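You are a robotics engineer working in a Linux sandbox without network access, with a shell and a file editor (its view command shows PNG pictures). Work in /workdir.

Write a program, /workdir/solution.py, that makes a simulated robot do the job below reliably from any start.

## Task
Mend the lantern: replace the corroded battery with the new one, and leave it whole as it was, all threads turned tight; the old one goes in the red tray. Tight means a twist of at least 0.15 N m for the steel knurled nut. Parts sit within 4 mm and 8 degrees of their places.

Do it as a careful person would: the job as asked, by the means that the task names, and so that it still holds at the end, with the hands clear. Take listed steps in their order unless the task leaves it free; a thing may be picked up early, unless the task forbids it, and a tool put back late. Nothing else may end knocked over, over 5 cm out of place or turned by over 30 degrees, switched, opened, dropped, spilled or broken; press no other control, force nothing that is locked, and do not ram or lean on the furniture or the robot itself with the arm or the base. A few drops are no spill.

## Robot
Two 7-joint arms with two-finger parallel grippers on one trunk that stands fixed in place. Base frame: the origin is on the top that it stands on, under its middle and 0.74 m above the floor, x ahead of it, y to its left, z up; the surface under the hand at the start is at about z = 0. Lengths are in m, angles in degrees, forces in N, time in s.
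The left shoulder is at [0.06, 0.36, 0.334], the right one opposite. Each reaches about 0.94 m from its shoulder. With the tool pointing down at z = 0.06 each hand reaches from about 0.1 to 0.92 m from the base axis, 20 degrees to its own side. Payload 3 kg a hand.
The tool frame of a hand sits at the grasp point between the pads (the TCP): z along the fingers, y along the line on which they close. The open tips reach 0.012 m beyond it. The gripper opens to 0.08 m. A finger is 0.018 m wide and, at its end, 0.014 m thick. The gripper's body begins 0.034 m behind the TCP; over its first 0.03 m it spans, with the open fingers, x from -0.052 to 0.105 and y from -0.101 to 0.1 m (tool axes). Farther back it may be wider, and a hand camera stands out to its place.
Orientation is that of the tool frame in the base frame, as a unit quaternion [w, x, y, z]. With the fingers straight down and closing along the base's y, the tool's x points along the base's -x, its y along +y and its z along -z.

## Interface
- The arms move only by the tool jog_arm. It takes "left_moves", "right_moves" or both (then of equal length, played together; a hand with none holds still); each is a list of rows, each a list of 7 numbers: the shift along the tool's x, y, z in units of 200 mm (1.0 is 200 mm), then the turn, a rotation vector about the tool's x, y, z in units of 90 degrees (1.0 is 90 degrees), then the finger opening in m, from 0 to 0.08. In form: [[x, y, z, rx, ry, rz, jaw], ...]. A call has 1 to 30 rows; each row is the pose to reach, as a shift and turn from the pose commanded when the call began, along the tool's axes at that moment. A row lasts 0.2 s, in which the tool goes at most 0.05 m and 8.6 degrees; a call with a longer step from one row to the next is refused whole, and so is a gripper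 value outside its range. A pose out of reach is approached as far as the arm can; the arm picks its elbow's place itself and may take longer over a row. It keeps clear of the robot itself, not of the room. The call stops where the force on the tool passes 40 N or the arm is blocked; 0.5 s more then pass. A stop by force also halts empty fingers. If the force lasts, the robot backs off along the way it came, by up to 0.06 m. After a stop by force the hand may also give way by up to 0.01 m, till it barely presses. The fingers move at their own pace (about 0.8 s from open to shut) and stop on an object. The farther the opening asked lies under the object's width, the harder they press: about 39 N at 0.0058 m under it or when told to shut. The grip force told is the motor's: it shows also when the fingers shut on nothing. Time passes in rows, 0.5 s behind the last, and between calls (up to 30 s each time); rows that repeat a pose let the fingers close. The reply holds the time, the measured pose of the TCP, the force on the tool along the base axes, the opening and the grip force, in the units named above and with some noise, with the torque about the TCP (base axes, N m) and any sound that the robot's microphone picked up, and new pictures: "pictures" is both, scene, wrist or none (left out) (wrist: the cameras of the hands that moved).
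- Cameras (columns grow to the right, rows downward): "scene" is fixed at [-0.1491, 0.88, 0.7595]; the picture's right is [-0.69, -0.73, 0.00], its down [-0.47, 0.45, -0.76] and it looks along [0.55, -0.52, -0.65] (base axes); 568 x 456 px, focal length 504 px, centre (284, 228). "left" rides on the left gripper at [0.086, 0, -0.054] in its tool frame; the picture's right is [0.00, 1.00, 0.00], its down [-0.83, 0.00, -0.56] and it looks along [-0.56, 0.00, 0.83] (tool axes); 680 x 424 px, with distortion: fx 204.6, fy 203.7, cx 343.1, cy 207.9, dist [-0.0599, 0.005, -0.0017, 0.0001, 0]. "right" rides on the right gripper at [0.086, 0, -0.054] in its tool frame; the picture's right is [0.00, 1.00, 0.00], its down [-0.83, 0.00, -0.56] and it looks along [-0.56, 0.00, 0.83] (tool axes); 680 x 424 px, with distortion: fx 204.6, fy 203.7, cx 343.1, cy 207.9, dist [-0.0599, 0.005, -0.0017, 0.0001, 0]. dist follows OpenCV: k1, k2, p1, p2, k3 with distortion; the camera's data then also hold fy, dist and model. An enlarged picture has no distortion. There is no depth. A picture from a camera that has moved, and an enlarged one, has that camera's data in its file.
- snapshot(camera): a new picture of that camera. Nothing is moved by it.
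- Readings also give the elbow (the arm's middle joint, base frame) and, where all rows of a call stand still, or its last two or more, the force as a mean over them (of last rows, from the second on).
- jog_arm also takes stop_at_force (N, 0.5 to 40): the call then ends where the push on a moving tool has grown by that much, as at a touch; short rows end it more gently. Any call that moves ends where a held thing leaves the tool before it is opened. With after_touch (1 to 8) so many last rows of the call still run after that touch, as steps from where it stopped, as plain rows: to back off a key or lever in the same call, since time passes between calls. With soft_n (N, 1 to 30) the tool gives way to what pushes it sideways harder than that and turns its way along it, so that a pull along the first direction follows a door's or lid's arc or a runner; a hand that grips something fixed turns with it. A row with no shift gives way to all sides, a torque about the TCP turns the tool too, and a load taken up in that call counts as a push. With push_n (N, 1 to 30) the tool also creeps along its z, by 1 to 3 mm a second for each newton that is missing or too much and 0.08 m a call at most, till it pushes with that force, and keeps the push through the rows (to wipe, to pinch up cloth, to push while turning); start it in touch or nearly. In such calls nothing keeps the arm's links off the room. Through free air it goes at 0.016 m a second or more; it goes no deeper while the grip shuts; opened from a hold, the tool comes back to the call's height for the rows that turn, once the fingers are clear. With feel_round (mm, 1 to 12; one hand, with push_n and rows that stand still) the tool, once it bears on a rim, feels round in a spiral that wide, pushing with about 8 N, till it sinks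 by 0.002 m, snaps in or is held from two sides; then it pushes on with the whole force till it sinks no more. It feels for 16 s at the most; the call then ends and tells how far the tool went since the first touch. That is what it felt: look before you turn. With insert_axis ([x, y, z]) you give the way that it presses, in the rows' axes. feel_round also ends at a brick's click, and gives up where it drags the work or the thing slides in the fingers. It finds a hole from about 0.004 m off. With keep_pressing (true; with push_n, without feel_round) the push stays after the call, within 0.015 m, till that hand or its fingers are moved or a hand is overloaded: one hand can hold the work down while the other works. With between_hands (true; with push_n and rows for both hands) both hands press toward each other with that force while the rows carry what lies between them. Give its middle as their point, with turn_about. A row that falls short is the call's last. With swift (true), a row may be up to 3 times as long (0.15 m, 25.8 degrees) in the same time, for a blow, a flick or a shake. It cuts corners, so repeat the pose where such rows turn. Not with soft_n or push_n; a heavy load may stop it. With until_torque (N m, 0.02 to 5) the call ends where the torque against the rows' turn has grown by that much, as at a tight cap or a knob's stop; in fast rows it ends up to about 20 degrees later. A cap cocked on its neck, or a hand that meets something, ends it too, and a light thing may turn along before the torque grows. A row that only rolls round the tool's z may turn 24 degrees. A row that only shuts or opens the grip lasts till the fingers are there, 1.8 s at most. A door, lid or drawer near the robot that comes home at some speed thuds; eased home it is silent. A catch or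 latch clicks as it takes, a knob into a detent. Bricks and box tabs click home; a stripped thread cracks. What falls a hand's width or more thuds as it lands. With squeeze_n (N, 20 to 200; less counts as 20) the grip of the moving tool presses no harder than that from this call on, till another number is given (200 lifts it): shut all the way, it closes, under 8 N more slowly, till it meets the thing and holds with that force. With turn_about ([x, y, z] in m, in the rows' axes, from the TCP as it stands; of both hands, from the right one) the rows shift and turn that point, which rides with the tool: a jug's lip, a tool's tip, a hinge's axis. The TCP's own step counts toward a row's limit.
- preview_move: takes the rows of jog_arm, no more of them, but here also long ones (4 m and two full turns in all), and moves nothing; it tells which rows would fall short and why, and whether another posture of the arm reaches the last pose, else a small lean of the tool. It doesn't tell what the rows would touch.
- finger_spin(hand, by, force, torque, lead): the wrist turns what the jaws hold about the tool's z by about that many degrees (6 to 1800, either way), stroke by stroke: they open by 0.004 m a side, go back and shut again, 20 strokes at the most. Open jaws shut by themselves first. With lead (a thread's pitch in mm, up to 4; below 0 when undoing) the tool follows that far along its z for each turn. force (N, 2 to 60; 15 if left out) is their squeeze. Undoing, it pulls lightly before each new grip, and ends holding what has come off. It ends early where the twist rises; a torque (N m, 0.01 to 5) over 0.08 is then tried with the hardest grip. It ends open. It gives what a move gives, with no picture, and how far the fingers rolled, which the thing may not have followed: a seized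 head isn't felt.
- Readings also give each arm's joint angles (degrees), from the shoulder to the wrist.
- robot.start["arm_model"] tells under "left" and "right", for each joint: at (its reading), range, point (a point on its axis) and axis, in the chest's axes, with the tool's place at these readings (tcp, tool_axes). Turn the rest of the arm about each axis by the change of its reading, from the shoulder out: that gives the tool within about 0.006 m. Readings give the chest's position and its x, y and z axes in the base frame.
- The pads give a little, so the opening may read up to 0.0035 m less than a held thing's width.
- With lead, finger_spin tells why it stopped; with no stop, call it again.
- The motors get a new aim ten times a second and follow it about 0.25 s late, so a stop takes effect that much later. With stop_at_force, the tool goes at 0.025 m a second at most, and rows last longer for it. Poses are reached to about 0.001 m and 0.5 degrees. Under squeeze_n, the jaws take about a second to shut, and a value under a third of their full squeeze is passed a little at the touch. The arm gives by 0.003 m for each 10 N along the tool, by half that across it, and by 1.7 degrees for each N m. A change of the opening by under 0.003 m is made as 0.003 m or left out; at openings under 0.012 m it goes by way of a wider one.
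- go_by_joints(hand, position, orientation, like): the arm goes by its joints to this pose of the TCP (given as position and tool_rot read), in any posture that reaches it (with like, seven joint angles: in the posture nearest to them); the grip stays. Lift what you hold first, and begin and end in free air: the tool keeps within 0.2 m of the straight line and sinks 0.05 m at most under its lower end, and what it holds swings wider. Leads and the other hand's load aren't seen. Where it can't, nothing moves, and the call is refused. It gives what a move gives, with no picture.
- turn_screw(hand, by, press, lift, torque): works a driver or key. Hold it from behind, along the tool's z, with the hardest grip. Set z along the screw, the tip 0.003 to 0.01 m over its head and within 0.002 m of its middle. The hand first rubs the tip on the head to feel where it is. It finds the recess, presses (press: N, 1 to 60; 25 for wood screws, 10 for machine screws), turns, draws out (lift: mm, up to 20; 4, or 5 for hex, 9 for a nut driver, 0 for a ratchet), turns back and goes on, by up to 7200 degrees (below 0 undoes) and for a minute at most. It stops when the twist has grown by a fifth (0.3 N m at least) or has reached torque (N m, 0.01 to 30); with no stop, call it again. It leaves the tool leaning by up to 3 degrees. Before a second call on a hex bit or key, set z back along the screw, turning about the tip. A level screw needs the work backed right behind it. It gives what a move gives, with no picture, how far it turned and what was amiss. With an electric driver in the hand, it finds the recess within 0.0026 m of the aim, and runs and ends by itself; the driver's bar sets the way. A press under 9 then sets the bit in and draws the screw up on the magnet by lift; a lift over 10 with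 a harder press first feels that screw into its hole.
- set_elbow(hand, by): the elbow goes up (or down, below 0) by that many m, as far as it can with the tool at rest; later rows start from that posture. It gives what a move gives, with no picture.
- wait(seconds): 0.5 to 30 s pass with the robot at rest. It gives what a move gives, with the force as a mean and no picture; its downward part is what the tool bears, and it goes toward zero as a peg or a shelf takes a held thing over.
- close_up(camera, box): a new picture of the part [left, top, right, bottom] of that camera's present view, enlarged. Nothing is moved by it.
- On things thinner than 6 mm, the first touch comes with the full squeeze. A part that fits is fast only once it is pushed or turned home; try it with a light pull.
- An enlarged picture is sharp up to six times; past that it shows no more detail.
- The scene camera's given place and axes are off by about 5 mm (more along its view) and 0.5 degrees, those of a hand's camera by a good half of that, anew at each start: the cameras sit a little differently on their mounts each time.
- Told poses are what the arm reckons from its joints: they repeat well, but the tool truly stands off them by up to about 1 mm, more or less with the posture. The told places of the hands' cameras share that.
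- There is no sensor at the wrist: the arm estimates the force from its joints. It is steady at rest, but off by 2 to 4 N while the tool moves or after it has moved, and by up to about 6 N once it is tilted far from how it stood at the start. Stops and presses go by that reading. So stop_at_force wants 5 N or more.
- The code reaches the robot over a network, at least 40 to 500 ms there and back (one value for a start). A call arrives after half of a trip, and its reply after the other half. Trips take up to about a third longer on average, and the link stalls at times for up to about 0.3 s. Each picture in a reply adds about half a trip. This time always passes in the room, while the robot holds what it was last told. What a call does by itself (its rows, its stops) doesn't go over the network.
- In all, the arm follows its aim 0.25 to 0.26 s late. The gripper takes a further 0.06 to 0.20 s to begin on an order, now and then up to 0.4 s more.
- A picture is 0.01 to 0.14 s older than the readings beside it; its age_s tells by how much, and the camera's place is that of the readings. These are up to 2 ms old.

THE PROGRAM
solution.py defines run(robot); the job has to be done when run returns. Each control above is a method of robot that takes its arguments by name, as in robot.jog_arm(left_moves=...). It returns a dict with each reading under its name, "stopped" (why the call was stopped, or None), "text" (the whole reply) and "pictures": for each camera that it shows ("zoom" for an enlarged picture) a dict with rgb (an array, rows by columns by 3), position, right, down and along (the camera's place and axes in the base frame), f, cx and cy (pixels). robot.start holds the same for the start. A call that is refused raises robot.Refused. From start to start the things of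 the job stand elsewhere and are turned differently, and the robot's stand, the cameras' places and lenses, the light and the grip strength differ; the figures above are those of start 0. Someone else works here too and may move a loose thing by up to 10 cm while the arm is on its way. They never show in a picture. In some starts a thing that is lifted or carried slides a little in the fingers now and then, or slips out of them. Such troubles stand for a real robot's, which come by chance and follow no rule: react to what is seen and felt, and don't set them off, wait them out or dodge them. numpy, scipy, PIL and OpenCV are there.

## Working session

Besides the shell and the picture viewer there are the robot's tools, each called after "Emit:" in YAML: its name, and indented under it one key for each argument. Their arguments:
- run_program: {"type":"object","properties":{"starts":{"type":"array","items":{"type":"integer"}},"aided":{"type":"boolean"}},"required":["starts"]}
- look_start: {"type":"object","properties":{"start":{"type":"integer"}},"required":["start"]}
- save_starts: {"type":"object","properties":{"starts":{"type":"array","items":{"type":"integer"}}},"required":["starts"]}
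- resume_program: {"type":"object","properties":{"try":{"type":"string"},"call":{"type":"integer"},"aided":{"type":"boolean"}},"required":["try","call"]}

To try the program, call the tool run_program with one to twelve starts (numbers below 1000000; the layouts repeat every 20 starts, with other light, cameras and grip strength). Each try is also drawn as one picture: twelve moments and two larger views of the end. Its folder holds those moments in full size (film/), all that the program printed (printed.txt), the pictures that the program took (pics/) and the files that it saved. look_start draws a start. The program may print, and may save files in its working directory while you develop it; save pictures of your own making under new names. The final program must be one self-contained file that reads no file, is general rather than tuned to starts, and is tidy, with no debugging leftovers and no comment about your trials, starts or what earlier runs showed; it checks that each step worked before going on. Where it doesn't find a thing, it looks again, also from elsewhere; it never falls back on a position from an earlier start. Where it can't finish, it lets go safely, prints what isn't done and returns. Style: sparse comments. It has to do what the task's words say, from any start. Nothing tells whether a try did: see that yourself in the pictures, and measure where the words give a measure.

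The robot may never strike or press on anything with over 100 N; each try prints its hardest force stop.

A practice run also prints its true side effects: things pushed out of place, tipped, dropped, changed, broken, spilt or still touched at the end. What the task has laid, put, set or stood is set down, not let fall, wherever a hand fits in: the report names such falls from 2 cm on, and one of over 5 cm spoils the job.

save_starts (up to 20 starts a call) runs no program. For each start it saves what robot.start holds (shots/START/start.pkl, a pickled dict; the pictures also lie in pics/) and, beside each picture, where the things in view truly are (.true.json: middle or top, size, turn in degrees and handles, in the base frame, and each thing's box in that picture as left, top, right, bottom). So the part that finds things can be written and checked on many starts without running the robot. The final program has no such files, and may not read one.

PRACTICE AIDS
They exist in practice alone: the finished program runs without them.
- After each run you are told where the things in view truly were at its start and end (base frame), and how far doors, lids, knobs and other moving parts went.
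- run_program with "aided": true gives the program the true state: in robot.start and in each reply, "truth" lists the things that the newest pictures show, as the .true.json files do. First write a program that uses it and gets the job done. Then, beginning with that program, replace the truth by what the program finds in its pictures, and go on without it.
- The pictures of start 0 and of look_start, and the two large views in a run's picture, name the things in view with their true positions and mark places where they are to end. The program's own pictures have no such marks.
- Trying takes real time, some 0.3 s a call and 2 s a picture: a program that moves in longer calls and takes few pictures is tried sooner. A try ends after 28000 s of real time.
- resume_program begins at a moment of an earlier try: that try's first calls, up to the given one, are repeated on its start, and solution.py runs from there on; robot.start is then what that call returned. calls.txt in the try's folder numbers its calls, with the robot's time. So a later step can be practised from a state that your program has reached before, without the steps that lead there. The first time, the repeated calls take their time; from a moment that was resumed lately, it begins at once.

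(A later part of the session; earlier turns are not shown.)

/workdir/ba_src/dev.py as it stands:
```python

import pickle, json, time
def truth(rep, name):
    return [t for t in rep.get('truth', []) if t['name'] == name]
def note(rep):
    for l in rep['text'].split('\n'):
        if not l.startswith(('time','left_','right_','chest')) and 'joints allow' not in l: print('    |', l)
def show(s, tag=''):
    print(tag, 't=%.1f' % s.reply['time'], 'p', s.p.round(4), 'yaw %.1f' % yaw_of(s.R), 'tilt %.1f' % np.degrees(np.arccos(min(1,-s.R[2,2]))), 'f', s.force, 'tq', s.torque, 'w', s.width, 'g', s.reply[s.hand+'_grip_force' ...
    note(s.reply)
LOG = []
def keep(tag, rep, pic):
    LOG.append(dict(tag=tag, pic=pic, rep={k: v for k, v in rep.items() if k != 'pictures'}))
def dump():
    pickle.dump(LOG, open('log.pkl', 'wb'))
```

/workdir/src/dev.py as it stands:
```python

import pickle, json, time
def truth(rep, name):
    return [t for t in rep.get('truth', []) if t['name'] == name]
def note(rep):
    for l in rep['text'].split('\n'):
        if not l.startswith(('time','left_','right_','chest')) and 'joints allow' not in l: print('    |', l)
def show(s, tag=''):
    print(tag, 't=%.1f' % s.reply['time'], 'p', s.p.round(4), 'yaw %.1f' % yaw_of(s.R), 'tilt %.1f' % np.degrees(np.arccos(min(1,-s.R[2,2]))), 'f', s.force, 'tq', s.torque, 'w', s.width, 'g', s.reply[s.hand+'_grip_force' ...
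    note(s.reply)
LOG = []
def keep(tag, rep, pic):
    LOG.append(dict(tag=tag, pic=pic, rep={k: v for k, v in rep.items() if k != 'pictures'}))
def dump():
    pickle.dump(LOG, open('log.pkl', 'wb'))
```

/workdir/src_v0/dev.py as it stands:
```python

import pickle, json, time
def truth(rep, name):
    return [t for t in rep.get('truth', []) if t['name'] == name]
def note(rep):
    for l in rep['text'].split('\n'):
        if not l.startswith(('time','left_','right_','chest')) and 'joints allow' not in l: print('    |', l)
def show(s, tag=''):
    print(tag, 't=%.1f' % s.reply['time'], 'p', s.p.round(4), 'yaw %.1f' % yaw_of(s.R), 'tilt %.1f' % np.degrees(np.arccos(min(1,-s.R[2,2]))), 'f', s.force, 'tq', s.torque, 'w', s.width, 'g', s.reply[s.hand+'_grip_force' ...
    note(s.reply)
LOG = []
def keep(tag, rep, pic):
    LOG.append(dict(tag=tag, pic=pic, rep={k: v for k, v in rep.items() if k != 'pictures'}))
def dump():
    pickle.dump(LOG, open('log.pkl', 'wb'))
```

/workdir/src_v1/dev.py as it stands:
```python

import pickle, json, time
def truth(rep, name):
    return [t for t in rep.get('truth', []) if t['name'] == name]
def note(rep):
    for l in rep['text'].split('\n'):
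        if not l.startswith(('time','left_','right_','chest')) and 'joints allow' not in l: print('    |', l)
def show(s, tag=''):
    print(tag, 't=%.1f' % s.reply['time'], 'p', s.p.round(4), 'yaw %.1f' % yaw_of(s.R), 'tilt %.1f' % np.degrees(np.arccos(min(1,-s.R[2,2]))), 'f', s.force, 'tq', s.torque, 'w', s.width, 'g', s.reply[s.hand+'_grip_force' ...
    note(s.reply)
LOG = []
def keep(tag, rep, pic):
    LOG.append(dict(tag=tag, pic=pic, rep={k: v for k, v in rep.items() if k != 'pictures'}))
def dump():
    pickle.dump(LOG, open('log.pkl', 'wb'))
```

```bash
cd /workdir && cat src/plan.py src/look.py
```

```text
def cramp(room):
    return 1000 * np.maximum(0.03 - room, 0) ** 2 + 3 * (room < 0.003)


def cheapest(options, finish, complaint, most=None):
    """Options are (cost, ...), and finish gives (further cost, ...) for one; returns what it gives for the cheapest."""
    best = (np.inf,)
    for cost, *option in sorted(options, key=itemgetter(0))[:most]:
        if cost >= best[0]:
            break
        further, *result = finish(*option)
        best = min(best, (cost + further, *result), key=itemgetter(0))
    if best[0] == np.inf:
        raise Trouble(complaint)
    return best[1:]


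class Scene:
    """What is known of the things, and the choice of places and grips with room for the arm."""

    def __init__(self, arm):
        self.arm, self.bench, self.failed = arm, None, []
        sides = [(0, 90), (90, 90), (0, 180)]
        self.body = Part('lantern', BODY)
        self.body.grips = [Grip(UP * 0.162, down(90, pitch), 0.016, pitch / 5000, 0.022) for pitch in range(25, 46, 5)]
        self.old, self.new = (
            Part(name, BATTERY, 360, (0, 0.005), Grip(UP * 0.0995, down(0), 0.047), sides,
                 [('x', 47, (0, 0, 50), (0, 15, 42)), ('y', 47, (0, 0, 50), (15, 0, 42))])
            for name in ('corroded battery', 'new battery'))
        self.bridge = Part('contact bridge', BRIDGE, 180, (0, 0.105), Grip(UP * 0.0145, down(0), 0.0194), sides,
                           [('y', 19.4, (0, 0, 6), (38, 0, 6)), ('z', 12, (0, 0, 6), (38, 4, 0))])
        self.hood = Part('hood', HOOD, 180, (0, 0.078), Grip(UP * 0.04, down(0), 0.058), sides,
                         [('y', 58, (0, 0, 23.5), (44, 0, 15)), ('z', 47, (0, 0, 23.5), (46, 22, 0))])
        self.handle = Part('handle', HANDLE, 180, (0, 0.125), Grip(UP * 0.038, down(90), 0.016),
                           [(0, 140), (58.5, 87), (-58.5, 87), (0, 180)],
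                           [('x', 16, (0, 0, 37), (0, 30, 0)), ('y', 23.7, (0, 0, 3), (42, 0, 0))])
        self.nuts = [Part('nut', NUT, 20, (x * STUD / 1000, 0.131), Grip(UP * 0.016, down(0), 0.0215, play=0.0075),
                          [(0, 90), (0, 180)], [('y', 21.5, (0, 0, 7.5), (0, 0, 3.5))]) for x in (-1, 1)]
        self.tray = Part('red tray', TRAY, 90)
        self.mounted = [self.old, self.bridge, self.hood, self.handle, *self.nuts]
        self.parts = [self.body, *self.mounted, self.new, self.tray]
        self.whole = joined(self.body, self.hood, self.handle, *self.nuts)

    def things(self, *without):
        return [(HOLLOW_TRAY if part is self.tray else part.shape, part.pose)
                for part in self.parts if part.pose and part not in without]

    def put_lantern(self, pose):
        for part in self.mounted:
            part.pose = pose @ (self.body.pose.inverse() @ part.pose if part.pose else part.seat)
        self.body.pose = pose

    def put(self, part, pose):
        if part is self.body:
            self.put_lantern(pose)
        else:
            part.pose = max(part.alike(pose), key=lambda alike: np.vdot(alike.R, (part.pose or pose).R))

    def seat(self, part):
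        return (self.body.pose @ part.seat).raised(part.proud)

    def seated(self, part):
        off = self.seat(part).inverse() @ part.pose
        return part in self.mounted and np.linalg.norm(off.p) < 0.0035 and off.R[2, 2] > 0.998

    def in_tray(self, part):
        return np.abs(self.tray.pose.local(part.middle)[:2]).max() < 0.045

    def room(self, *without):
        return self.bench.room(self.things(*without))

    def effort(self, gap, p, R, opening, spare=0.004):
        """The cost of bringing the tool to each p: cramped, where it failed before, or out of reach."""
        way = np.array([p, p - HOVER * R[:, 2]])
        room = np.minimum(gap(way[..., None, :] + hand_points(opening) @ R.T), gap(self.arm.forearm(way, R))).min(0)
        failures = sum((np.linalg.norm(p - tool.p, axis=-1) < 0.03) * (np.trace(R @ tool.R.T) > 2.9) for tool in self.failed)
        return np.where(self.arm.reaches(p, R, spare) & self.arm.reaches(way[1], R, spare), cramp(room) + failures, np.inf)

    def spots(self, cloud, tools, gap, places, yaws):
        """The costs of the ways to stand a cloud of points on the places, with the tool poses that go with it."""
        found = []
        for R in (turn('z', yaw) for yaw in yaws):
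            free = places[gap(places[:, None]) > 0.01]
            free = free[np.all([self.arm.reaches(free + R @ tool.p, R @ tool.R) for tool, _ in tools], 0)]
            costs = np.max([cramp(gap(free[:, None] + cloud @ R.T) - 0.004)]
                           + [self.effort(gap, free + R @ tool.p, R @ tool.R, opening, 0.008) for tool, opening in tools], 0)
            found += [(cost, Pose(p, R)) for cost, p in zip(costs, free) if cost < 3]
        return found

    def parking(self, part, hold, opening):
        """The part's pose as it is let go and as it then lies: near the lantern, and nearer to its plain grip."""
        gap = self.bench.room([*self.things(part), (FILLING, self.tray.pose)])
        places, options = self.bench.cells[::3, ::3].reshape(-1, 3), []
        for rest in part.rests:
            cost, release = part.release(rest, hold, opening)
            options += [(cost + more, release, rest, grip) for more, grip in sorted(part.takings(rest), key=itemgetter(0))[:6]]

        def finish(release, rest, grip):
            found = self.spots(rest.place(part.shape.cloud), [(release @ hold, opening), (rest @ grip, grip.opening)],
                               gap, places, range(0, 360, 20))
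            return min(((cost + 3 * np.sum((spot.p - self.body.pose.p) ** 2) + 0.01 * (1 - np.vdot(spot.R @ release.R, part.pose.R) / 3),
                         spot @ release, spot @ rest) for cost, spot in found), key=itemgetter(0), default=(np.inf,))
        return cheapest(options, finish, f'no free place for the {part.name}', 12)

    def best_grip(self, part):
        """The grip that leads soonest to the plain one; a nut is taken to stand as suits that grip."""
        gap, poses = self.room(part), part.alike(part.pose) if part in self.nuts else [part.pose]

        def finish(pose, grip):
            tool = pose @ grip
            return self.effort(gap, tool.p, tool.R, grip.opening) + tool.apart(self.arm.tool)[1] / 20000, pose, grip
        part.pose, grip = cheapest([(cost, pose, grip) for pose in poses for cost, grip in part.takings(pose)], finish,
                                   f'no grip on the {part.name} is in reach')
        return grip

    def lantern_grip(self, *poses):
        gap = self.room(self.body, *self.mounted)

        def finish(grip):
            return max(self.effort(gap, tool.p, tool.R, grip.opening) for tool in (pose @ grip for pose in poses)), grip
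        return cheapest([(grip.cost, grip) for grip in self.body.grips], finish, 'no grip on the lantern is in reach')[0]

    def work_place(self, hold):
        """Where the upright hand reaches the whole lantern, with a free way there and room round the new battery."""
        gap, start = self.room(self.body, *self.mounted), self.body.pose
        tools = [(hold, hold.opening)] + [(part.seat @ part.grip, part.grip.opening) for part in (self.old, self.handle)]
        tools += [(nut.seat @ nut.grip.turned(side * STROKE), nut.grip.opening) for nut in self.nuts for side in (-1, 1)]
        places = grid(start.p + [0.08, 0, 0], (0.14, 0.2), 0.01, 0.0).reshape(-1, 3)
        found = self.spots(self.whole.cloud, tools, gap, places, start.yaw + np.arange(-60, 61, 10))

        def finish(pose):
            way = np.array([gap((tool @ hold.inverse()).place(self.whole.cloud))
                            for tool in self.arm.steps([start @ hold, pose @ hold], 0.015)])
            beside = np.linalg.norm((pose.place(BODY.cloud) - self.new.pose.p)[:, :2], axis=1).min()
            return np.mean(cramp(way)) + cramp(2 * way.min()) + 50 * max(0.12 - beside, 0) ** 2, pose
        return cheapest([(cost + np.linalg.norm(pose.p - start.p) + 0.0005 * abs(wrap(pose.yaw - start.yaw)), pose)
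                         for cost, pose in found], finish, 'no free place to work on the lantern', 600)[0]

    def tray_place(self, hold):
        """The old battery's pose as it is let go in the tray, leaning no more than reach demands, and as it then stands."""
        gap = self.room(self.old)
        places = self.tray.pose.place(grid((0, 0), (0.02, 0.02), 0.01, 0.004).reshape(-1, 3))
        outward = turn('z', heading(self.tray.pose.p - self.arm.shoulder))[:, 1]

        def finish(lean, yaw):
            release = BATTERY.lying(spin(outward * np.radians(lean)) @ turn('z', yaw))
            tool = release @ hold
            costs = (self.effort(gap, places + tool.p, tool.R, self.old.grip.opening, 0.008)
                     + np.linalg.norm(places - self.tray.pose.p, axis=1))
            place = places[costs.argmin()]
            return costs.min(), Pose(place) @ release, standing(*place[:2] + release.p[:2], place[2], yaw)
        return cheapest([(0.01 * lean + 0.0001 * abs(wrap(yaw - self.old.pose.yaw)), lean, yaw)
                         for lean, yaw in product(range(0, 17, 2), range(0, 360, 15))], finish, 'the tray is out of reach')


class Watcher(Scene):
    """Keeps the scene up to date with the left hand's camera."""
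    HIGH = 0.33

    def __init__(self, robot):
        super().__init__(Arm(robot, 'left'))
        self.robot, self.lens, self.missing = robot, Lens(), []
        self.wide = View(robot.start['pictures']['left'], self.lens)
        self.eye = self.arm.tool.inverse() @ self.wide.told
        self.foot = self.arm.shoulder * [1, 1, 0]
        self.area = self.foot + [0.2, 0.05, 0]

    def picture(self, *things):
        """The hand camera's view, enlarged on the things if any are given."""
        hand = [(hand_shape(self.arm.width), self.arm.tool)]
        if not things:
            return View(self.robot.snapshot(camera='left')['pictures']['left'], self.lens, hand)
        self.wide.told, size = self.arm.tool @ self.eye, self.wide.size
        uv = np.clip(self.wide.project(np.vstack([pose.place(shape.corners) for shape, pose in things])), 0, size)
        half = size * np.clip(np.max((np.ptp(uv, axis=0) + 40) / size), 0.2, 0.95) / 2
        middle = np.clip((uv.min(0) + uv.max(0)) / 2, half, size - half)
        box = np.concatenate([middle - half, middle + half]).round().astype(int).tolist()
        return View(self.robot.close_up(camera='left', box=box)['pictures']['zoom'], self.lens, hand)

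    def clear_right_arm(self):
        Arm(self.robot, 'right').go(Pose([0.36, -0.42, 0.42], down(0)), arc=True)

    def rise(self):
        self.arm.go(self.arm.aim.at_least(self.HIGH))

    def look_from(self, tool, *things):
        self.arm.go(self.arm.aim.at_least(self.HIGH), tool, arc=True)
        return self.picture(*things)

    def lose(self, part):
        self.missing.append(part)
        raise Trouble(f'the {part.name} is not where it was')

    def survey(self):
        stands = ((0.28, 0.22, 30, 25), (0.3, -0.06, -15, 25), (0.3, -0.3, 50, 0), (0.48, 0.04, -175, 0), (0.3, 0.33, -100, 0))
        views = [self.look_from(Pose(self.foot + [x, y, self.HIGH], down(yaw, pitch))) for x, y, yaw, pitch in stands]
        ground = grid(self.area + [0.04, 0, 0], (0.15, 0.3), 0.005, 0.0)
        self.lens.cast = np.nanmedian([lookup(chroma(v.smooth), v.project(ground), np.nan) for v in views], (0, 1, 2)) - BENCH
        for part in (self.body, self.new, self.tray):
            if not self.accept(part, self.candidates(part, views[:2], self.area, (0.2, 0.33), part.rests[:1]), 0.4):
                self.find(part)
            elif part is self.body:
                self.put_lantern(fit(self.whole, part.pose, views, reach=0.006, calibrate=True)[0])
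        self.bench = Bench(views, self.arm.shoulder, self.robot.start['chest position'], self.things())

    def looks_of(self, part):
        """The part's shape with all that is mounted on it, and the other things."""
        along = [self.body, *self.mounted] if part is self.body else [part]
        return joined(*along) if along[1:] else part.shape, self.things(*along)

    def candidates(self, part, views, centre, half, rests):
        shape, others = self.looks_of(part)
        guesses = [guess for rest in rests for _, guess in search(shape, rest, views, centre, half, others, part.period)]
        return sorted((judge(shape, guess, views, FLAT, others) for guess in guesses), key=itemgetter(0), reverse=True)

    def accept(self, part, candidates, least):
        _, share, pose = max(candidates, key=itemgetter(0), default=(0, 0, None))
        if share > least:
            self.put(part, pose)
        return share > least

    def look_round(self, centre, thing):
        views = []
        for yaw in heading(centre - self.foot) + np.array([-170, -50, 70]):
            away = (centre - self.foot - turn('z', yaw)[:, 0] * 0.07) * [1, 1, 0]
            away *= np.clip(1, 0.3 / np.linalg.norm(away), 0.48 / np.linalg.norm(away))
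            views.append(self.look_from(Pose(self.foot + away + UP * self.HIGH, down(yaw)), thing))
        return views

    def examine(self, part, guess):
        """Tell from close views how a part lies that seems to be at the guess."""
        shape, others = self.looks_of(part)
        place = guess.place(shape.middle)
        views = self.look_round(place, (shape, guess))
        found = self.candidates(part, views, place, (0.025, 0.025), part.rests)
        return self.accept(part, found, 0.45)

    def find(self, part):
        """Look for a part from above, ever farther round its last place."""
        centre = part.middle * [1, 1, 0] if part.pose else self.area
        for half in (0.13, 0.2, 0.35):
            views = self.look_round(centre, (Shape([('casing', box(half * 1000, half * 1000, (0, 100)))]), Pose(centre)))
            tried = []
            for _, _, guess in self.candidates(part, views, centre, (half, half), part.rests):
                place = guess.place(part.shape.middle)
                if len(tried) < 3 and all(np.linalg.norm(place - other) > 0.03 for other in tried):
                    tried.append(place)
                    if self.examine(part, guess):
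                        return
        raise Trouble(f'the {part.name} is nowhere to be seen')

    def watch(self):
        """Notice if the bare bench shows where a thing should stand."""
        view = self.picture()
        for part in (self.new, self.tray, self.hood):
            if part not in self.mounted and part.stands:
                points = part.shape.from_above(part.pose)[0]
                shown = view.inside(view.project(points)) & view.unhidden(points, self.things(part))
                if shown.mean() > 0.5 and lookup(view.bare, view.project(points[shown])).mean() > 0.5:
                    self.lose(part)

    def fit_lantern(self, view, *guesses):
        shell = [part for part in (self.hood, self.handle) if part in self.mounted]
        shape = joined(self.body, *shell) if shell else BODY
        others = self.things(self.body, *shell)
        guesses = guesses or (self.body.pose, aligned(shape, self.body.pose, [view], others))
        pose, share = best_fit(shape, guesses, view, others=others)
        if share < 0.35:
            self.lose(self.body)
        self.put_lantern(pose)

    def see(self, part):
        """Measure the part's place anew, from near by."""
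        on_lantern = part is self.body or part in self.mounted
        view = self.picture((part.shape, part.pose), *[(BODY, self.body.pose)] * on_lantern)
        if on_lantern:
            self.fit_lantern(view)
        if part is not self.body:
            others = self.things(part)
            pose, share = best_fit(part.shape, (part.pose, aligned(part.shape, part.pose, [view], others)), view, others=others)
            if share < 0.4:
                self.lose(part)
            self.put(part, pose)
        if part is self.new and part.pose.R[2, 2] > 0.9:
            part.pose = max((part.pose @ standing(0, 0, 0, yaw) for yaw in range(0, 360, 90)),
                            key=lambda pose: likeness(BATTERY.from_above(pose), [view])[0])

    def see_on_studs(self, part):
        """Whether a part that fell is on the lantern, at its seat or stuck above it."""
        seat = self.seat(part)
        view = self.picture((part.shape, seat), (BODY, self.body.pose))
        guesses = [seat.raised(height) for height in np.arange(0, min(STUD_TOP - seat.p[2], 0.075) + 0.004, 0.006)]
        pose, share = best_fit(part.shape, guesses, view, STUCK, self.things(part))
        if share > 0.45:
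            part.pose = pose
        return share > 0.45
```

```bash
cd /workdir && cat src/job.py src/trace.py src/x4.py build.sh tn.sh tb.sh
```

```text
class Job(Watcher):
    def __init__(self, robot):
        super().__init__(robot)
        self.held = self.grip = self.hold = self.sighted = self.goal = self.home = None
        self.tight = []

    def travel(self, goal):
        """Up, across and down to the goal, high enough to pass over everything."""
        start, cloud = self.arm.aim, hand_points(self.arm.jaw)
        if self.held:
            cloud = np.vstack([cloud, self.hold.place(self.held.shape.cloud)])
        gap = self.room(self.held)

        def room(tool, sag=0.0):
            return gap(np.vstack([tool.place(cloud), self.arm.forearm(tool.p, tool.R)]) - UP * sag)

        wanted = np.clip(min(room(start), room(goal)), 0.012, 0.025)
        lowest = min(start.p[2], goal.p[2])
        if np.linalg.norm((goal.p - start.p)[:2]) > 0.04:
            lowest = max(lowest, 0.115 - (cloud @ goal.R[2]).min())
        for z in np.arange(lowest, max(lowest, 0.42) + 0.001, 0.01):
            way = [start.at_least(z), goal.at_least(z)]
            if min(room(tool, 0.015) for tool in self.arm.steps(way, 0.015, arc=True)) >= wanted:
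                break
        self.arm.go(*way, goal, arc=True)
        if self.held:
            self.held.pose = self.arm.tool @ self.hold

    def calibrate(self):
        views = []
        for yaw, z in ((-90, 0.25), (0, 0.21), (90, 0.25), (180, 0.22)):
            self.travel(self.body.pose @ Pose([0, 0, z], down(yaw)))
            views.append(self.picture((self.whole, self.body.pose)))
            if yaw == -90:
                self.fit_lantern(views[0])
        self.put_lantern(fit(self.whole, self.body.pose, views, calibrate=True)[0])

    def approach(self, part, grip):
        self.grip, self.arm.jaw, self.goal = grip, grip.opening, part.pose @ grip
        self.travel(self.goal.backed(HOVER))
        self.see(part)
        tool = part.pose @ grip
        if tool.apart(self.goal)[1] > 20:
            raise Trouble(f'the {part.name} stands turned')
        self.arm.go(tool.backed(HOVER - 0.015))
        if self.arm.go(tool, step=0.004, stop_at_force=7):
            raise Trouble(f'the hand met something at the {part.name}')

    def close_on(self, part):
        self.arm.grip(0.0)
        if not self.holding():
            raise Trouble(f'no grip on the {part.name}')

    def holding(self):
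        return self.arm.jaw == 0 and -0.005 < self.arm.width - self.grip.width < 0.003

    def take(self, part):
        self.close_on(part)
        off = (part.pose @ self.grip).local(self.arm.tool.p)
        self.held, self.hold = part, Pose(-off * [1, 0, 1]) @ self.grip.inverse()

    def sight(self):
        """Note how the part looks in the fingers, to tell later how far it slid."""
        view = self.picture((self.held.shape, self.held.pose))
        tool = view.told @ self.eye.inverse()
        doubt = np.kron(np.eye(2), tool.R) @ np.diag([0.003, 0.001, 0.003, 0.01, 0.02, 0.01])
        self.sighted = tool.inverse() @ fit(self.held.shape, tool @ self.hold, [view], doubt, self.things(self.held))[0]

    def see_hold(self):
        """Correct the hold for a slide, and measure the lantern in the same picture."""
        part, pose = self.held, self.arm.tool @ self.hold
        view = self.picture((part.shape, pose), (BODY, self.body.pose))
        tool = view.told @ self.eye.inverse()
        before = tool @ self.sighted
        now, share = best_fit(part.shape, [before.raised(-drop) for drop in (0, 0.004, 0.008, 0.012)], view, SLID,
                              self.things(part), 0.003)
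        if share < 0.45:
            raise Trouble(f'the {part.name} has shifted in the fingers')
        slide = Pose((now.p - before.p) @ tool.R)
        self.hold, self.sighted = slide @ self.hold, slide @ self.sighted
        part.pose = tool @ self.hold
        self.fit_lantern(view)

    def lower(self, tool, force=6):
        """Down till the load bears; returns by how much the tool stays above its goal."""
        self.arm.go(tool.raised(-0.004), step=0.0025, stop_at_force=force)
        return self.arm.tool.p[2] - tool.p[2]

    def open(self):
        self.held = None
        self.arm.grip(self.grip.opening)

    def let_go(self, part):
        self.open()
        self.arm.go(self.arm.aim.backed(HOVER), step=0.02)
        self.see(part)

    def carry_lantern(self, home=False):
        """By its handle and just off the bench: to where the upright hand reaches it, or home again."""
        self.approach(self.body, self.lantern_grip(self.body.pose, *[self.home] * home))
        self.watch()
        self.home = self.home or self.body.pose
        goal = self.home if home else self.work_place(self.grip)
        self.take(self.body)
        self.arm.go(self.arm.aim.raised(0.011), step=0.004)
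        self.arm.go((goal @ self.grip).raised(0.011), step=0.012)
        self.lower(goal @ self.grip)
        self.put_lantern(goal)
        self.let_go(self.body)

    def at_nut(self, nut, angle=0.0):
        return (standing(*nut.pose.p[:2], self.seat(nut).p[2], self.body.pose.yaw) @ nut.grip).turned(angle)

    def wind(self, nut, degrees):
        nut.slack = min(nut.slack + degrees, THREAD)
        nut.pose = standing(*nut.pose.p[:2], self.seat(nut).p[2], self.body.pose.yaw)

    def follow(self, nut, angles):
        """See how far the lantern has turned about the nut; the angles are guesses."""
        pivot, before = Pose(nut.pose.p), self.body.pose
        self.fit_lantern(self.picture((BODY, before), (HANDLE, self.handle.pose)),
                         *[pivot.turned(angle) @ pivot.inverse() @ before for angle in angles])
        return wrap(self.body.pose.yaw - before.yaw)

    def spin_nut(self, nut, sign, strokes):
        """Quick strokes on a nut that runs free; a sign above 0 undoes."""
        self.arm.go(self.at_nut(nut, -sign * STROKE), jaw=nut.grip.opening)
        rows, swing = [], sign * np.linspace(-STROKE, STROKE, 5)
        for _ in range(strokes):
            for angle in swing:
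                rows.append((self.at_nut(nut, angle), 0.0))
                self.wind(nut, sign * GAIN / len(swing))
            rows += [(self.at_nut(nut, angle), nut.grip.opening) for angle in swing[::-1]]
        self.arm.jog(rows)
        self.follow(nut, (0, 6 * sign))

    def wrench(self, nut, sign, steps):
        """A slow stroke that presses the lantern to the bench, whose friction then sets the twist.

        Returns whether the nut took the lantern along under the full push.
        """
        self.arm.go(self.at_nut(nut, -sign * STROKE), jaw=nut.grip.opening)
        self.close_on(nut)
        height, firm = self.arm.tool.p[2], False
        self.arm.go(self.arm.aim.raised(-PUSH), step=0.0015, pressing=True)
        self.follow(nut, (0,))
        for _ in range(steps):
            self.arm.go(self.arm.aim.turned(sign * 10), pressing=True)
            followed = self.follow(nut, (0, 5 * sign, 10 * sign))
            self.wind(nut, sign * 10 - followed)
            sunk = height - self.arm.tool.p[2] > 0.003
            firm = sign * followed > 5 and self.arm.load > 17 and not sunk
            if sunk or sign * followed > 5:
                break
        self.arm.go(self.arm.aim.raised(PUSH - 0.001), step=0.004, pressing=True)
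        self.open()
        return firm

    def unscrew(self, nut):
        nut.pose = Pose(nut.pose.p, self.body.pose.R)
        self.approach(nut, nut.grip)
        if nut.slack < 30 and self.wrench(nut, 1, 4) and self.wrench(nut, 1, 4):
            raise Trouble('a nut is seized')
        for _ in range(16):
            if nut.slack >= THREAD:
                self.arm.go(self.at_nut(nut))
                self.take(nut)
                if not self.arm.go(self.arm.aim.raised(0.006), step=0.001, stop_at_force=6):
                    return
                self.open()
            self.spin_nut(nut, 1, 3)
        raise Trouble('a nut does not come off')

    def screw_on(self, nut):
        while nut.slack > GAIN:
            self.spin_nut(nut, -1, int(min(3, nut.slack // GAIN)))
        while nut.slack > -720:
            if self.wrench(nut, -1, 8):
                nut.slack = 0
                self.tight.append(nut)
                self.arm.go(self.at_nut(nut))
                return
        nut.slack = THREAD
        raise Trouble('a nut does not turn tight')

    def take_off(self, part):
        if part in self.nuts:
            self.unscrew(part)
        else:
            self.approach(part, part.grip)
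            self.take(part)
        self.mounted.remove(part)
        self.arm.go(self.arm.aim.raised(CLEAR - (self.arm.aim @ self.hold).p[2]), step=0.006)
        part.pose = self.arm.tool @ self.hold
        self.watch()

    def set_down(self, release, rest):
        part, self.goal = self.held, release @ self.hold.inverse()
        self.travel(self.goal.raised(0.04))
        if part is self.old and self.in_tray(part):
            self.see(self.tray)
        if not -0.004 < self.lower(self.goal) < 0.024:
            raise Trouble(f'the {part.name} does not reach the bench')
        part.pose = rest
        self.let_go(part)

    def park(self):
        self.set_down(*self.parking(self.held, self.hold.inverse(), self.grip.opening))

    def lift(self, part, grip):
        self.approach(part, grip)
        self.take(part)
        if grip is part.grip:
            self.sight()
        self.arm.go(self.arm.aim.raised(0.02), step=0.006)

    def set_right(self, part):
        """Take the part and set it down anew, till it stands on the bench where the plain grip reaches it."""
        for _ in range(6):
            grip = self.best_grip(part)
            if grip is part.grip and part.stands:
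                return
            self.lift(part, grip)
            self.park()
        raise Trouble(f'the {part.name} does not come to stand')

    def pick_up(self, part):
        self.set_right(part)
        self.lift(part, part.grip)

    def put_on(self, part):
        """Over the studs and down; where it catches on an edge, feel round for the way in."""
        def at(height, shift=np.zeros(3)):
            return self.seat(part).raised(height) @ Pose(shift) @ self.hold.inverse()

        clear = CLEAR - self.seat(part).p[2]
        self.travel(at(clear + 0.022) if part in self.nuts else at(clear) @ Pose([-0.045, 0, 0]))
        self.see_hold()
        self.arm.go(at(clear))
        left = self.lower(at(0))
        for k, shift in enumerate([np.zeros(3), *PROBES]):
            if left < 0.0025:
                break
            self.arm.go(self.arm.aim.raised(0.003))
            if k == 0:
                self.see_hold()
            self.arm.go(at(self.arm.aim.p[2] - at(0).p[2], shift))
            left = self.lower(at(0, shift), 9)
        if abs(left) > 0.0035:
            raise Trouble(f'the {part.name} does not go home')
        part.pose = self.seat(part)
        self.mounted.append(part)

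    def remove(self, part):
        if part in self.mounted:
            self.take_off(part)
            self.park()
        else:
            self.set_right(part)

    def discard(self, part):
        while part in self.mounted or not self.in_tray(part):
            (self.take_off if part in self.mounted else self.pick_up)(part)
            self.set_down(*self.tray_place(self.hold.inverse()))

    def refit(self, part):
        if part in self.mounted and not self.seated(part):
            self.remove(part)
        if part not in self.mounted:
            self.pick_up(part)
            self.put_on(part)
            self.open()
        else:
            self.approach(part, part.grip)
        if part in self.nuts and part not in self.tight:
            self.screw_on(part)
        self.let_go(part)
        if not self.seated(part):
            raise Trouble(f'the {part.name} is off its place')

    def free_hand(self):
        """Set down what the hand still holds, and leave the things."""
        part = self.held
        if part and part not in self.mounted:
            pose = self.arm.tool @ self.hold
            if part is self.body:
                self.put_lantern(standing(*pose.p[:2], 0, pose.yaw))
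            else:
                part.pose = pose
            if not self.holding():
                self.missing.append(part)
            elif part is self.body:
                self.lower(part.pose @ self.hold.inverse())
            else:
                return self.park()
        self.held = None
        self.arm.go(self.arm.tool, pressing=True)
        self.arm.grip(max(self.arm.jaw, min(self.arm.width + 0.008, 0.08)))
        with suppress(Trouble):
            self.arm.go(self.arm.aim.backed(0.04), step=0.01)

    def recover(self):
        self.free_hand()
        while self.missing:
            part = self.missing[0]
            if part in self.mounted:
                self.mounted.remove(part)
            if part not in (self.body, self.tray) and np.linalg.norm((part.pose.p - self.seat(part).p)[:2]) < 0.06:
                self.arm.jaw = part.grip.opening
                self.travel(self.seat(part).raised(HOVER).at_least(CLEAR - 0.05) @ part.grip)
                if self.see_on_studs(part):
                    self.mounted.append(part)
            if part not in self.mounted:
                self.find(part)
            self.missing = [other for other in self.missing if other is not part]

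    def persist(self, step, *args):
        for attempt in range(9, -1, -1):
            try:
                if attempt < 9:
                    self.recover()
                return step(*args)
            except (Trouble, self.robot.Refused) as trouble:
                self.failed += [self.goal] * bool(self.goal)
                self.goal = None
                if not attempt:
                    raise Trouble(trouble)

    def steps(self):
        return [('clear the right arm away', self.clear_right_arm), ('find the things', self.survey),
                ('bring the lantern in reach', self.carry_lantern), ('measure the lantern', self.calibrate),
                *[(f'take off the {part.name}', self.remove, part) for part in (*self.nuts, self.handle, self.hood, self.bridge)],
                ('put the corroded battery in the tray', self.discard, self.old),
                *[(f'fit the {part.name}', self.refit, part)
                  for part in (self.new, self.bridge, self.hood, self.handle, *self.nuts[::-1])],
                ('stand the lantern back', self.carry_lantern, True), ('lift the hand clear', self.rise)]


def run(robot):
    job = Job(robot)
    steps = job.steps()
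    try:
        while steps:
            job.persist(*steps[0][1:])
            del steps[0]
    except Trouble as trouble:
        print(f'Stopped: {trouble}. Not done:', '; '.join(step[0] for step in steps))
        with suppress(Trouble, robot.Refused):
            job.free_hand()


import pickle, json, time, traceback, sys
TR = open('trace.txt', 'w', buffering=1)
QUIET = False
def tr(*a): print(*a, file=TR)
np.set_printoptions(precision=4, suppress=True, linewidth=200)
STATE = dict(n=0, t=0, truth={}, job=None, pic=0, fits=[])
WATCH = ('orange lantern', 'new battery', 'lantern hood', 'lantern handle', 'steel knurled nut', 'red tray', 'corroded', 'contact', 'leaflet', 'red bolt', 'long valve', 'blue gauge')
def tilt_of(R): return np.degrees(np.arccos(np.clip(R[2, 2], -1, 1)))
class Proxy:
    def __init__(s, robot): s._r = robot; s.start = robot.start; s.Refused = robot.Refused
    def __getattr__(s, name):
        f = getattr(s._r, name)
        def call(**kw):
            rep = f(**kw); STATE['n'] += 1; STATE['t'] = rep.get('time', STATE['t'])
            extra = [l for l in rep['text'].split('\n') if not l.startswith(('time', 'left_', 'right_', 'chest')) and 'joints allow' not in l and l.strip()]
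            opts = {k: v for k, v in kw.items() if not k.endswith('moves')}
            if name in ('snapshot', 'close_up'):
                STATE['pic'] = STATE['n']; STATE['last'] = list(rep['pictures'].values())[0]
                tr('  #%d %s' % (STATE['n'], name), opts.get('box', ''))
            elif 'left_position' in rep:
                w, x, y, z = rep['left_tool_rot']; R = Rotation.from_quat([x, y, z, w]).as_matrix()
                tr('  #%d t%.0f %s%d' % (STATE['n'], STATE['t'], name[:3], len(kw.get('left_moves', []))), opts or '', rep['left_position'], 'yaw %.1f tilt %.1f' % (wrap(yaw_of(R)), 180 - tilt_of(R)), 'f', rep['left_ft_force'], 'tz', rep['left_ft_torque'][2], 'w', rep['left_width'], ('STOP ' + str(rep['stopped'])[:60]) if rep['stopped'] else '', ' | '.join(l for l in extra if not l.startswith('stopped')))
            else: tr('  #%d %s' % (STATE['n'], name), ' | '.join(extra))
            if name in ('snapshot', 'close_up'):
                now = {}; STATE.setdefault('alltruth', []).append([t for t in rep.get('truth', []) if 'centre' in t])
                for t in rep.get('truth', []):
                    if any(k in t['name'] for k in WATCH) and 'centre' in t: now.setdefault(t['name'], []).append((*t['centre'], t['yaw'], t['tilt']))
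                    new = [e for e in v if e not in STATE['truth'].get(k, [])[-3:]]
                    if new: tr('      T', k, *new); STATE['truth'][k] = STATE['truth'].get(k, [])[-2:] + new if k in ('leaflet', 'steel knurled nut') else new
            return rep
        return call
def shape_name(shape):
    return next((k for k, v in globals().items() if v is shape), {6: 'HOODED', 11: 'LIDDED', 13: 'WHOLE'}.get(len(shape.pieces), 'OTHER'))
_fit = fit
def note_fit(by, shape, pose, out, share, views, others, calibrate=False):
    tr('    fit', shape_name(shape), by, out.p, 'yaw %.1f tilt %.1f' % (out.yaw, tilt_of(out.R)), 'moved', (1000 * (out.p - pose.p)).round(1), '%.1f' % wrap(out.yaw - pose.yaw), 'share %.2f' % share, ('mount %s' % (views[0].lens.mount * 1000).round(1)) if calibrate else '')
    STATE['fits'].append(dict(call=STATE['n'], by=by, shape=shape_name(shape), start=(pose.p, pose.R), out=(out.p, out.R), share=share, mount=views[0].lens.mount.copy(), cast=views[0].lens.cast.copy(),
                              others=[(shape_name(s), p.p, p.R) for s, p in others], views=[getattr(v, 'call', None) for v in views], hands=[getattr(v, 'hand', None) for v in views]))
def fit(shape, pose, views, *a, **kw):
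    out, share = _fit(shape, pose, views, *a, **kw)
    by = sys._getframe(1).f_code.co_name
    if by not in ('judge', '_best_fit', 'best_fit'): note_fit(by, shape, pose, out, share, views, kw.get('others', a[1] if len(a) > 1 else ()), kw.get('calibrate'))
    return out, share
_best_fit = best_fit
def best_fit(shape, guesses, view, *a, **kw):
    out, share = _best_fit(shape, guesses, view, *a, **kw)
    note_fit(sys._getframe(1).f_code.co_name, shape, guesses[0], out, share, [view], kw.get('others', a[1] if len(a) > 1 else ()))
    return out, share
_cands = Job.candidates
def _c(self, part, views, centre, half, rests):
    t = time.process_time(); out = _cands(self, part, views, centre, half, rests)
    def which(p): return int(np.argmax([r.R[2] @ p.R[2] for r in part.rests]))
    tr('    cands', part.name, 'half', half[0], '%.1fs' % (time.process_time() - t), *['[%.2f %.2f r%d %s]' % (a, b, which(p), (p.place(part.shape.middle) * 1000).round().astype(int)) for a, b, p in out[:4]])
    STATE.setdefault('finds', []).append(dict(call=STATE['n'], part=self.parts.index(part), views=[v.call for v in views], hands=[v.hand for v in views], centre=centre, half=half, mount=self.lens.mount.copy(), cast=self.lens.cast.copy(),
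        poses=[p.pose and (p.pose.p, p.pose.R) for p in self.parts], mounted=[self.parts.index(p) for p in self.mounted], truth=STATE.get('alltruth', [])[-3:]))
    return out
Job.candidates = _c
_best_grip = Job.best_grip
def _bg(self, part):
    t = time.process_time(); g = _best_grip(self, part); tool = part.pose @ g
    tr('    grip', part.grips.index(g), (g.p * 1000).round(), 'w', g.width, 'lean %.0f' % (180 - tilt_of(tool.R)), 'effort %.2f' % self.effort(self.room(part), tool.p, tool.R, g.opening), 'togo %.1f' % part.to_go[part.grips.index(g)], '%.1fs' % (time.process_time() - t))
    return g
Job.best_grip = _bg
_parking = Job.parking
def _pk(self, part, hold, opening):
    t = time.process_time(); rel, rest = _parking(self, part, hold, opening); tool = rel @ hold
    tr('    parking', rest.p, 'rest', int(np.argmax([r.R[2] @ rest.R[2] for r in part.rests])), 'tip %.0f' % rel.apart(rest)[1], 'lean %.0f' % (180 - tilt_of(tool.R)), 'effort %.2f' % self.effort(self.room(part), tool.p, tool.R, opening), '%.1fs' % (time.process_time() - t))
    return rel, rest
Job.parking = _pk
def traced(name):
    f = getattr(Job, name)
    def g(self, *a, **kw):
        if name != 'picture': tr(name.upper(), *[x.name for x in a if isinstance(x, Part)], 't%.0f' % STATE['t'])
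        out = f(self, *a, **kw)
        if name == 'picture': out.call = STATE['n']; out.hand = (self.arm.width, self.arm.tool.p, self.arm.tool.R)
        return out
    setattr(Job, name, g)
for _n in 'wrench picture survey calibrate carry_lantern take_off park pick_up put_on screw_on set_down find recover free_hand see_on_studs remove refit discard examine set_right lift'.split():
    if hasattr(Job, _n): traced(_n)
_see_hold = Job.see_hold
def _sh(self):
    before = self.hold
    _see_hold(self)
    tr('    slide', ((self.hold.p - before.p) * 1000).round(1))
Job.see_hold = _sh
_init = Job.__init__
def _i(self, robot): _init(self, robot); STATE['job'] = self
Job.__init__ = _i
_tinit = Exception.__init__
def _t(self, *a): _tinit(self, *a); tr('!!', type(self).__name__, *a); QUIET or print('!! #%d' % STATE['n'], str(a[0])[:60])
Trouble.__init__ = _t
_run = run
def run(robot):
    try: _run(Proxy(robot))
    except Exception: tr(traceback.format_exc()); print(traceback.format_exc()[-600:])
    finally:
        pickle.dump(STATE['fits'], open('fits.pkl', 'wb')); pickle.dump(STATE.get('finds', []), open('finds.pkl', 'wb')); STATE['job'].bench and pickle.dump(STATE['job'].bench.height, open('height.pkl', 'wb')); print('t=%.0f calls=%d' % (STATE['t'], STATE['n']))


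QUIET = True
def drop(job, rng):
    arm, part = job.arm, job.held
    for _ in range(200):
        p = job.body.pose.p + turn('z', rng.uniform(0, 360))[:, 0] * rng.uniform(0.09, 0.2)
        R = spin(turn('z', rng.uniform(0, 360))[:, 0] * np.radians(rng.uniform(10, 62))) @ arm.aim.R
        tool = Pose(p, R)
        tool = tool.raised(rng.uniform(0.09, 0.15) - (tool @ job.hold).place(part.shape.corners)[:, 2].min())
        gap = job.room(part)
        if 0.2 < p[0] < 0.42 and 0.17 < p[1] < 0.68 and job.effort(gap, tool.p, tool.R, 0.08, 0.01) < 0.1 and gap((tool @ job.hold).place(part.shape.cloud)) > 0.02: break
    job.travel(tool)
    tr('DROP', part.name)
    arm.grip(min(0.08, job.grip.width + 0.02)); arm.grip(0.0)
    job.recover()
def run(robot):
    robot = Proxy(robot); job = Job(robot); rng = np.random.default_rng(int(abs(robot.start['left_position'][0]) * 1e6)); log = []
    def attempt(f, *a):
        try: job.persist(f, *a); return True
        except Trouble as e: tr('FAILED', e); log.append('FAIL(%s)' % str(e)[:40]); job.missing = []
        try: job.free_hand()
        except Exception: job.held = None
        job.missing = []
    try:
        for step in job.steps()[:4]: job.persist(*step[1:])
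        for part in (*job.nuts, job.handle, job.hood, job.bridge, job.old, job.new):
            log.append(part.name[-6:])
            for k in range(1 if part in (*job.nuts, job.old, job.new) else 2):
                if not attempt(lambda: job.take_off(part) if part in job.mounted else job.pick_up(part)): break
                try: drop(job, rng)
                except Trouble as e: tr('FAILED', e); log.append('LOST(%s)' % str(e)[:30]); job.missing = []; job.held = None; break
                log.append('r%d' % int(np.argmax([r.R[2] @ part.pose.R[2] for r in part.rests])))
                if not attempt(job.discard if part is job.old else job.set_right, part): break
    except Exception: tr(traceback.format_exc()); print(traceback.format_exc()[-600:])
    finally:
        pickle.dump(STATE['fits'], open('fits.pkl', 'wb')); pickle.dump(STATE.get('finds', []), open('finds.pkl', 'wb')); pickle.dump(job.bench.height, open('height.pkl', 'wb'))
        print(*log, 't=%.0f calls=%d' % (STATE['t'], STATE['n']))
#!/bin/sh
cd /workdir/src && cat motion.py camera.py shape.py parts.py bench.py plan.py look.py job.py "$@" > ../solution.py && cd .. && python3 -m py_compile solution.py && wc -l solution.py
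#!/bin/sh
# tn.sh run_start from to [width]
grep -v "T \(leaflet\|red bolt\|long\|blue\)" /workdir/runs/$1/trace.txt | awk -v a="$2" -v b="$3" '$1 ~ /^#[0-9]+$/ {n=substr($1,2)+0} n>=a && n<=b' | sed "s/stopped in row \([0-9]*\) (left hand): //; s/{'stop_at_force': \([0-9]*\)}/sf\1/; s/ tz [-0-9.]*//; s/the force on the tool changed/touch/" | cut -c1-${4:-170}
#!/bin/sh
# tb.sh run: brief story
grep -E "^(!!|DROP|FAILED|LIFT|EXAMINE|    grip|    parking)" /workdir/runs/$1/trace.txt -n | cut -c1-${2:-130}
```

```bash
cd /workdir && for s in 101 103 105 107 112 113 116 117; do echo == $s; cat runs/022_start$s/printed.txt | tail -3 | cut -c1-300; done; cat dev.py
```

```text
== 101
solution.py:589: RuntimeWarning: invalid value encountered in arccos
  lean, lowest = np.arccos(min(-tool.R[2, 2], 1)), tool.p[2] + np.min(hand_points(opening) @ tool.R[2])
nut r2 FAIL(the arm fell short) nut r2 handle r0 r0 hood LOST(the hood is nowhere to be seen) bridge r0 r3 attery r1 FAIL(the arm fell short) attery r0 t=2614 calls=966
== 103


nut t=405 calls=148
== 105
solution.py:589: RuntimeWarning: invalid value encountered in arccos
  lean, lowest = np.arccos(min(-tool.R[2, 2], 1)), tool.p[2] + np.min(hand_points(opening) @ tool.R[2])
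nut r0 nut r2 FAIL(the nut does not come to stand) handle r0 FAIL(stopped in row 9 (left hand): the force ) hood r3 FAIL(stopped in row 29 (left hand): the force) bridge r0 FAIL(stopped in row 28 (left hand): the force) attery r1 FAIL(the corroded battery is not where it was) attery r1 t=2768 calls=
== 107
solution.py:589: RuntimeWarning: invalid value encountered in arccos
  lean, lowest = np.arccos(min(-tool.R[2, 2], 1)), tool.p[2] + np.min(hand_points(opening) @ tool.R[2])
nut LOST(the nut is nowhere to be seen) nut r0 FAIL(no grip on the nut is in reach) handle r1 LOST(the handle is nowhere to be se) hood r0 r3 bridge r0 r3 attery r0 attery FAIL(the arm fell short) t=2938 calls=933
== 112
nut r0 nut r0 handle r0 FAIL(stopped in row 8 (left hand): the force ) hood LOST(the hood is nowhere to be seen) bridge r3 FAIL(stopped in row 6 (left hand): the force ) attery r1 FAIL(the arm fell short) attery FAIL(the arm fell short) t=1314 calls=518
== 113
solution.py:589: RuntimeWarning: invalid value encountered in arccos
  lean, lowest = np.arccos(min(-tool.R[2, 2], 1)), tool.p[2] + np.min(hand_points(opening) @ tool.R[2])
nut r2 nut LOST(the nut is nowhere to be seen) handle r0 r0 hood r3 r2 FAIL(the arm fell short) bridge FAIL(the arm fell short) attery FAIL(the arm fell short) attery FAIL(the arm fell short) t=1546 calls=564
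== 116
nut r0 FAIL(the hand met something at the nut) nut r2 FAIL(no grip on the nut is in reach) handle r1 FAIL(no grip on the handle is in reach) hood r3 FAIL(stopped in row 7 (left hand): the force ) bridge r3 FAIL(the arm fell short) attery FAIL(the arm fell short) attery FAIL(the arm fell short) t=134
== 117
solution.py:589: RuntimeWarning: invalid value encountered in arccos
  lean, lowest = np.arccos(min(-tool.R[2, 2], 1)), tool.p[2] + np.min(hand_points(opening) @ tool.R[2])
nut r0 nut r0 handle r4 FAIL(stopped in row 28 (left hand): the force) hood r0 LOST(the hood is nowhere to be seen) bridge r0 r0 attery r1 FAIL(the arm fell short) attery FAIL(the arm fell short) t=1589 calls=635
import json, pickle, glob, sys, time
for f in ('motion','camera','shape','parts','bench','plan','look','job'): exec(open(f'/workdir/src/{f}.py').read())
from PIL import Image
np.set_printoptions(precision=4,suppress=True,linewidth=200)
def loadpic(path):
    d=json.load(open(path.replace('.png','.json'))); d['rgb']=np.array(Image.open(path).convert('RGB')); return d
def draw(view, items, others=(), scale=1, crop=None, spacing=3):
    im=cv2.resize(view.rgb.astype(np.uint8),None,fx=scale,fy=scale,interpolation=cv2.INTER_CUBIC)
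    allp=[]
    for shape,pose in items:
        P,_,_=shape.outline(pose,view,spacing,[*others,*[i for i in items if i[0] is not shape or i[1] is not pose]])
        uv=(view.project(P)+0.5)*scale-0.5; allp.append(uv)
        for u,v in uv: cv2.circle(im,(int(round(u*8)),int(round(v*8))),4,(0,255,255),-1,cv2.LINE_AA,3)
    if crop:
        a=np.vstack(allp)
        if len(a):
            lo=np.maximum(a.min(0)-crop,0).astype(int); hi=(a.max(0)+crop).astype(int); im=im[lo[1]:hi[1],lo[0]:hi[0]]
    return im
def sheet(ims,out,cols=3,w=600,h=420,labels=None):
    M=np.zeros((h*((len(ims)+cols-1)//cols),w*cols,3),np.uint8)
    for k,im in enumerate(ims):
        s=min(w/im.shape[1],h/im.shape[0]); im=cv2.resize(im,(int(im.shape[1]*s),int(im.shape[0]*s)),interpolation=cv2.INTER_AREA if s<1 else cv2.INTER_CUBIC).copy()
        if labels: cv2.putText(im,str(labels[k]),(3,14),0,0.45,(255,255,0),1,cv2.LINE_AA)
        M[k//cols*h:k//cols*h+im.shape[0],k%cols*w:k%cols*w+im.shape[1]]=im
    Image.fromarray(M).save(out)
def onto(shape,P):
    d=shape.b-shape.a; t=np.clip(np.einsum('pek,ek->pe',P[:,None]-shape.a,d)/np.sum(d*d,1),0,1)
    Q=shape.a+t[...,None]*d; k=np.argmin(np.sum((Q-P[:,None])**2,2),1); return Q[np.arange(len(P)),k]
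def dimfit(make,dims,free,groups,calibrate=True,stages=(0.002,0.002,0.001,0.001,0.0005,0.0005,0,0),sig=3.0):
    """groups: [pose,views,doubt,others]"""
    dims=dict(dims); nd=len(free); mounts=[]
    for g in groups:
        if not any(g[1][0].lens.mount is m for m in mounts): mounts.append(g[1][0].lens.mount)
    for reach in stages:
        S=make(**dims); Sd=[make(**{**dims,k:dims[k]+0.05}) for k in free]
        prior=np.concatenate([np.full(nd,sig)]+[MOUNT if calibrate else np.full(6,1e-9)]*len(mounts)+[g[2] for g in groups]); n=len(prior)
        H=np.eye(n); gr=np.zeros(n); st=[]
        for gi,(pose,views,doubt,others) in enumerate(groups):
            mi=[i for i,m in enumerate(mounts) if m is views[0].lens.mount][0]
            for v in views:
                scale=v.focal[0]/np.linalg.norm(pose.place(S.corners.mean(0))-v.camera().p); span=int(np.clip(reach*scale,2,30))
                P,ac,ti=S.outline(pose,v,3,others(pose) if callable(others) else others)
                if len(P)<5: continue
                uv=v.project(P); off,w=nearest_edges(v,uv,ac,ti,span); Pl=pose.local(P)
                J=np.zeros((len(P),n))
                for k in range(nd): J[:,k]=np.sum((v.project(pose.place(onto(Sd[k],Pl)))-uv)*ac,1)/0.05
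                for k,d in enumerate(np.eye(6)*1e-5):
                    J[:,nd+6*mi+k]=np.sum((v.project(P,d)-uv)*ac,1)*1e5
                    J[:,nd+6*len(mounts)+6*gi+k]=np.sum((v.project(pose.nudged(d).place(Pl))-uv)*ac,1)*1e5
                J*=prior; W=w/(1+(off/(0.35*span))**2)/span
                H+=J.T@(J*W[:,None]); gr+=J.T@(off*W); st.append((round(float(np.mean((w>0)&(abs(off)<1))),2),round(float(np.median(abs(off[w>0]))),2)))
        step=np.linalg.solve(H,gr)*prior
        for k,name in enumerate(free): dims[name]+=step[k]
        for mi,m in enumerate(mounts): m+=step[nd+6*mi:nd+6*mi+6]
        for gi,g in enumerate(groups): o=nd+6*len(mounts)+6*gi; g[0]=g[0].nudged(step[o:o+6])
    sd=np.sqrt(np.diag(np.linalg.inv(H)))*prior
    print({k:(round(float(dims[k]),2),round(float(sd[i]),2)) for i,k in enumerate(free)}); print(st)
    for m in mounts: print('mount',m)
    for g in groups: print('  pose',g[0].p,round(g[0].yaw,2),round(tilt(g[0]),2))
    return dims
def shape_by(name):
    sc=Scene(None)
    if name in ('WHOLE','LIDDED','HOODED'): return joined(*[sc.body,sc.hood,sc.handle,*sc.nuts][:{'WHOLE':5,'LIDDED':3,'HOODED':2}[name]])
    return globals()[name]
def load_fit(run,f):
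    lens=Lens(); lens.mount=f['mount'].copy(); lens.cast=f['cast']
    V=[]
    for c,h in zip(f['views'],f['hands']):
        path=pic_path(run,c)
        V.append(View(loadpic(path),lens,[(hand_shape(h[0]),Pose(h[1],h[2]))]))
    return shape_by(f['shape']),Pose(*f['out']),V,[(shape_by(n),Pose(p,R)) for n,p,R in f['others']]
def show_fits(items,cols=3,hand=False,w=680,h=424):
    ims=[];labels=[]
    for run,call,*k in items:
        run='runs/'+run; F=[f for f in pickle.load(open(run+'/fits.pkl','rb')) if f['call']==call]
        f=F[k[0] if k else -1]; S,P,V,O=load_fit(run,f); v=V[-1]
        im=draw(v,[(S,P)],O,spacing=7)
        if hand:
            hs,hp=v.hidden_by[0]; v.hidden_by=[]
            for u,w_ in v.project(hs.outline(hp,v,7)[0]): cv2.circle(im,(int(u),int(w_)),1,(255,255,0),-1)
        ims.append(im); labels.append(f"{run[5:]} {call} {f['shape']} {f['share']:.2f}")
    sheet(ims,'v/m.png',cols,w,h,labels)
def pic_path(run,c):
    calls=[int(l.split()[0]) for l in open(run+'/calls.txt') if l.split()[-1] in ('snapshot','close_up')]
    files=sorted((p for p in glob.glob(run+'/pics/*.png') if '/000_' not in p),key=lambda p:int(p.split('/')[-1].split('_')[0]))
    return files[calls.index(c)]
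def tilt(p): return np.degrees(np.arccos(np.clip(p.R[2,2],-1,1)))
class FakeRobot:
    def __init__(s,k): s.start=pickle.load(open(f'/workdir/shots/{k%20}/start.pkl','rb'))
def snaps(run): return [int(l.split()[0]) for l in open(run+'/calls.txt') if l.split()[-1]=='snapshot']
def replay_survey(run):
    run='runs/'+run; job=Job(FakeRobot(int(run.split('start')[1])))
    calls=snaps(run)[:3]; it=iter(calls)
    def look_from(tool,*things): return View(loadpic(pic_path(run,next(it))),job.lens,[(hand_shape(0.08),tool)])
    job.look_from=look_from; job.survey(); return job
def map_image(job,things=None,scale=3):
    b=job.bench; h=np.max([b.height,*[b.cover(*t) for t in (job.things() if things is None else things)]],0)
    im=cv2.applyColorMap((np.sqrt(h/0.28)*255).clip(0,255).astype(np.uint8),cv2.COLORMAP_VIRIDIS)[...,::-1]; im[h==0]=235
    im=cv2.resize(im[::-1,::-1].copy(),None,fx=scale,fy=scale,interpolation=cv2.INTER_NEAREST)
    def px(p): i,j=b.index(np.array([*p[:2],0.])); return (int((h.shape[1]-1-j+.5)*scale),int((h.shape[0]-1-i+.5)*scale))
    cv2.circle(im,px(job.arm.shoulder),int(0.31/b.CELL*scale),(255,0,0),1)
    return im,px
```

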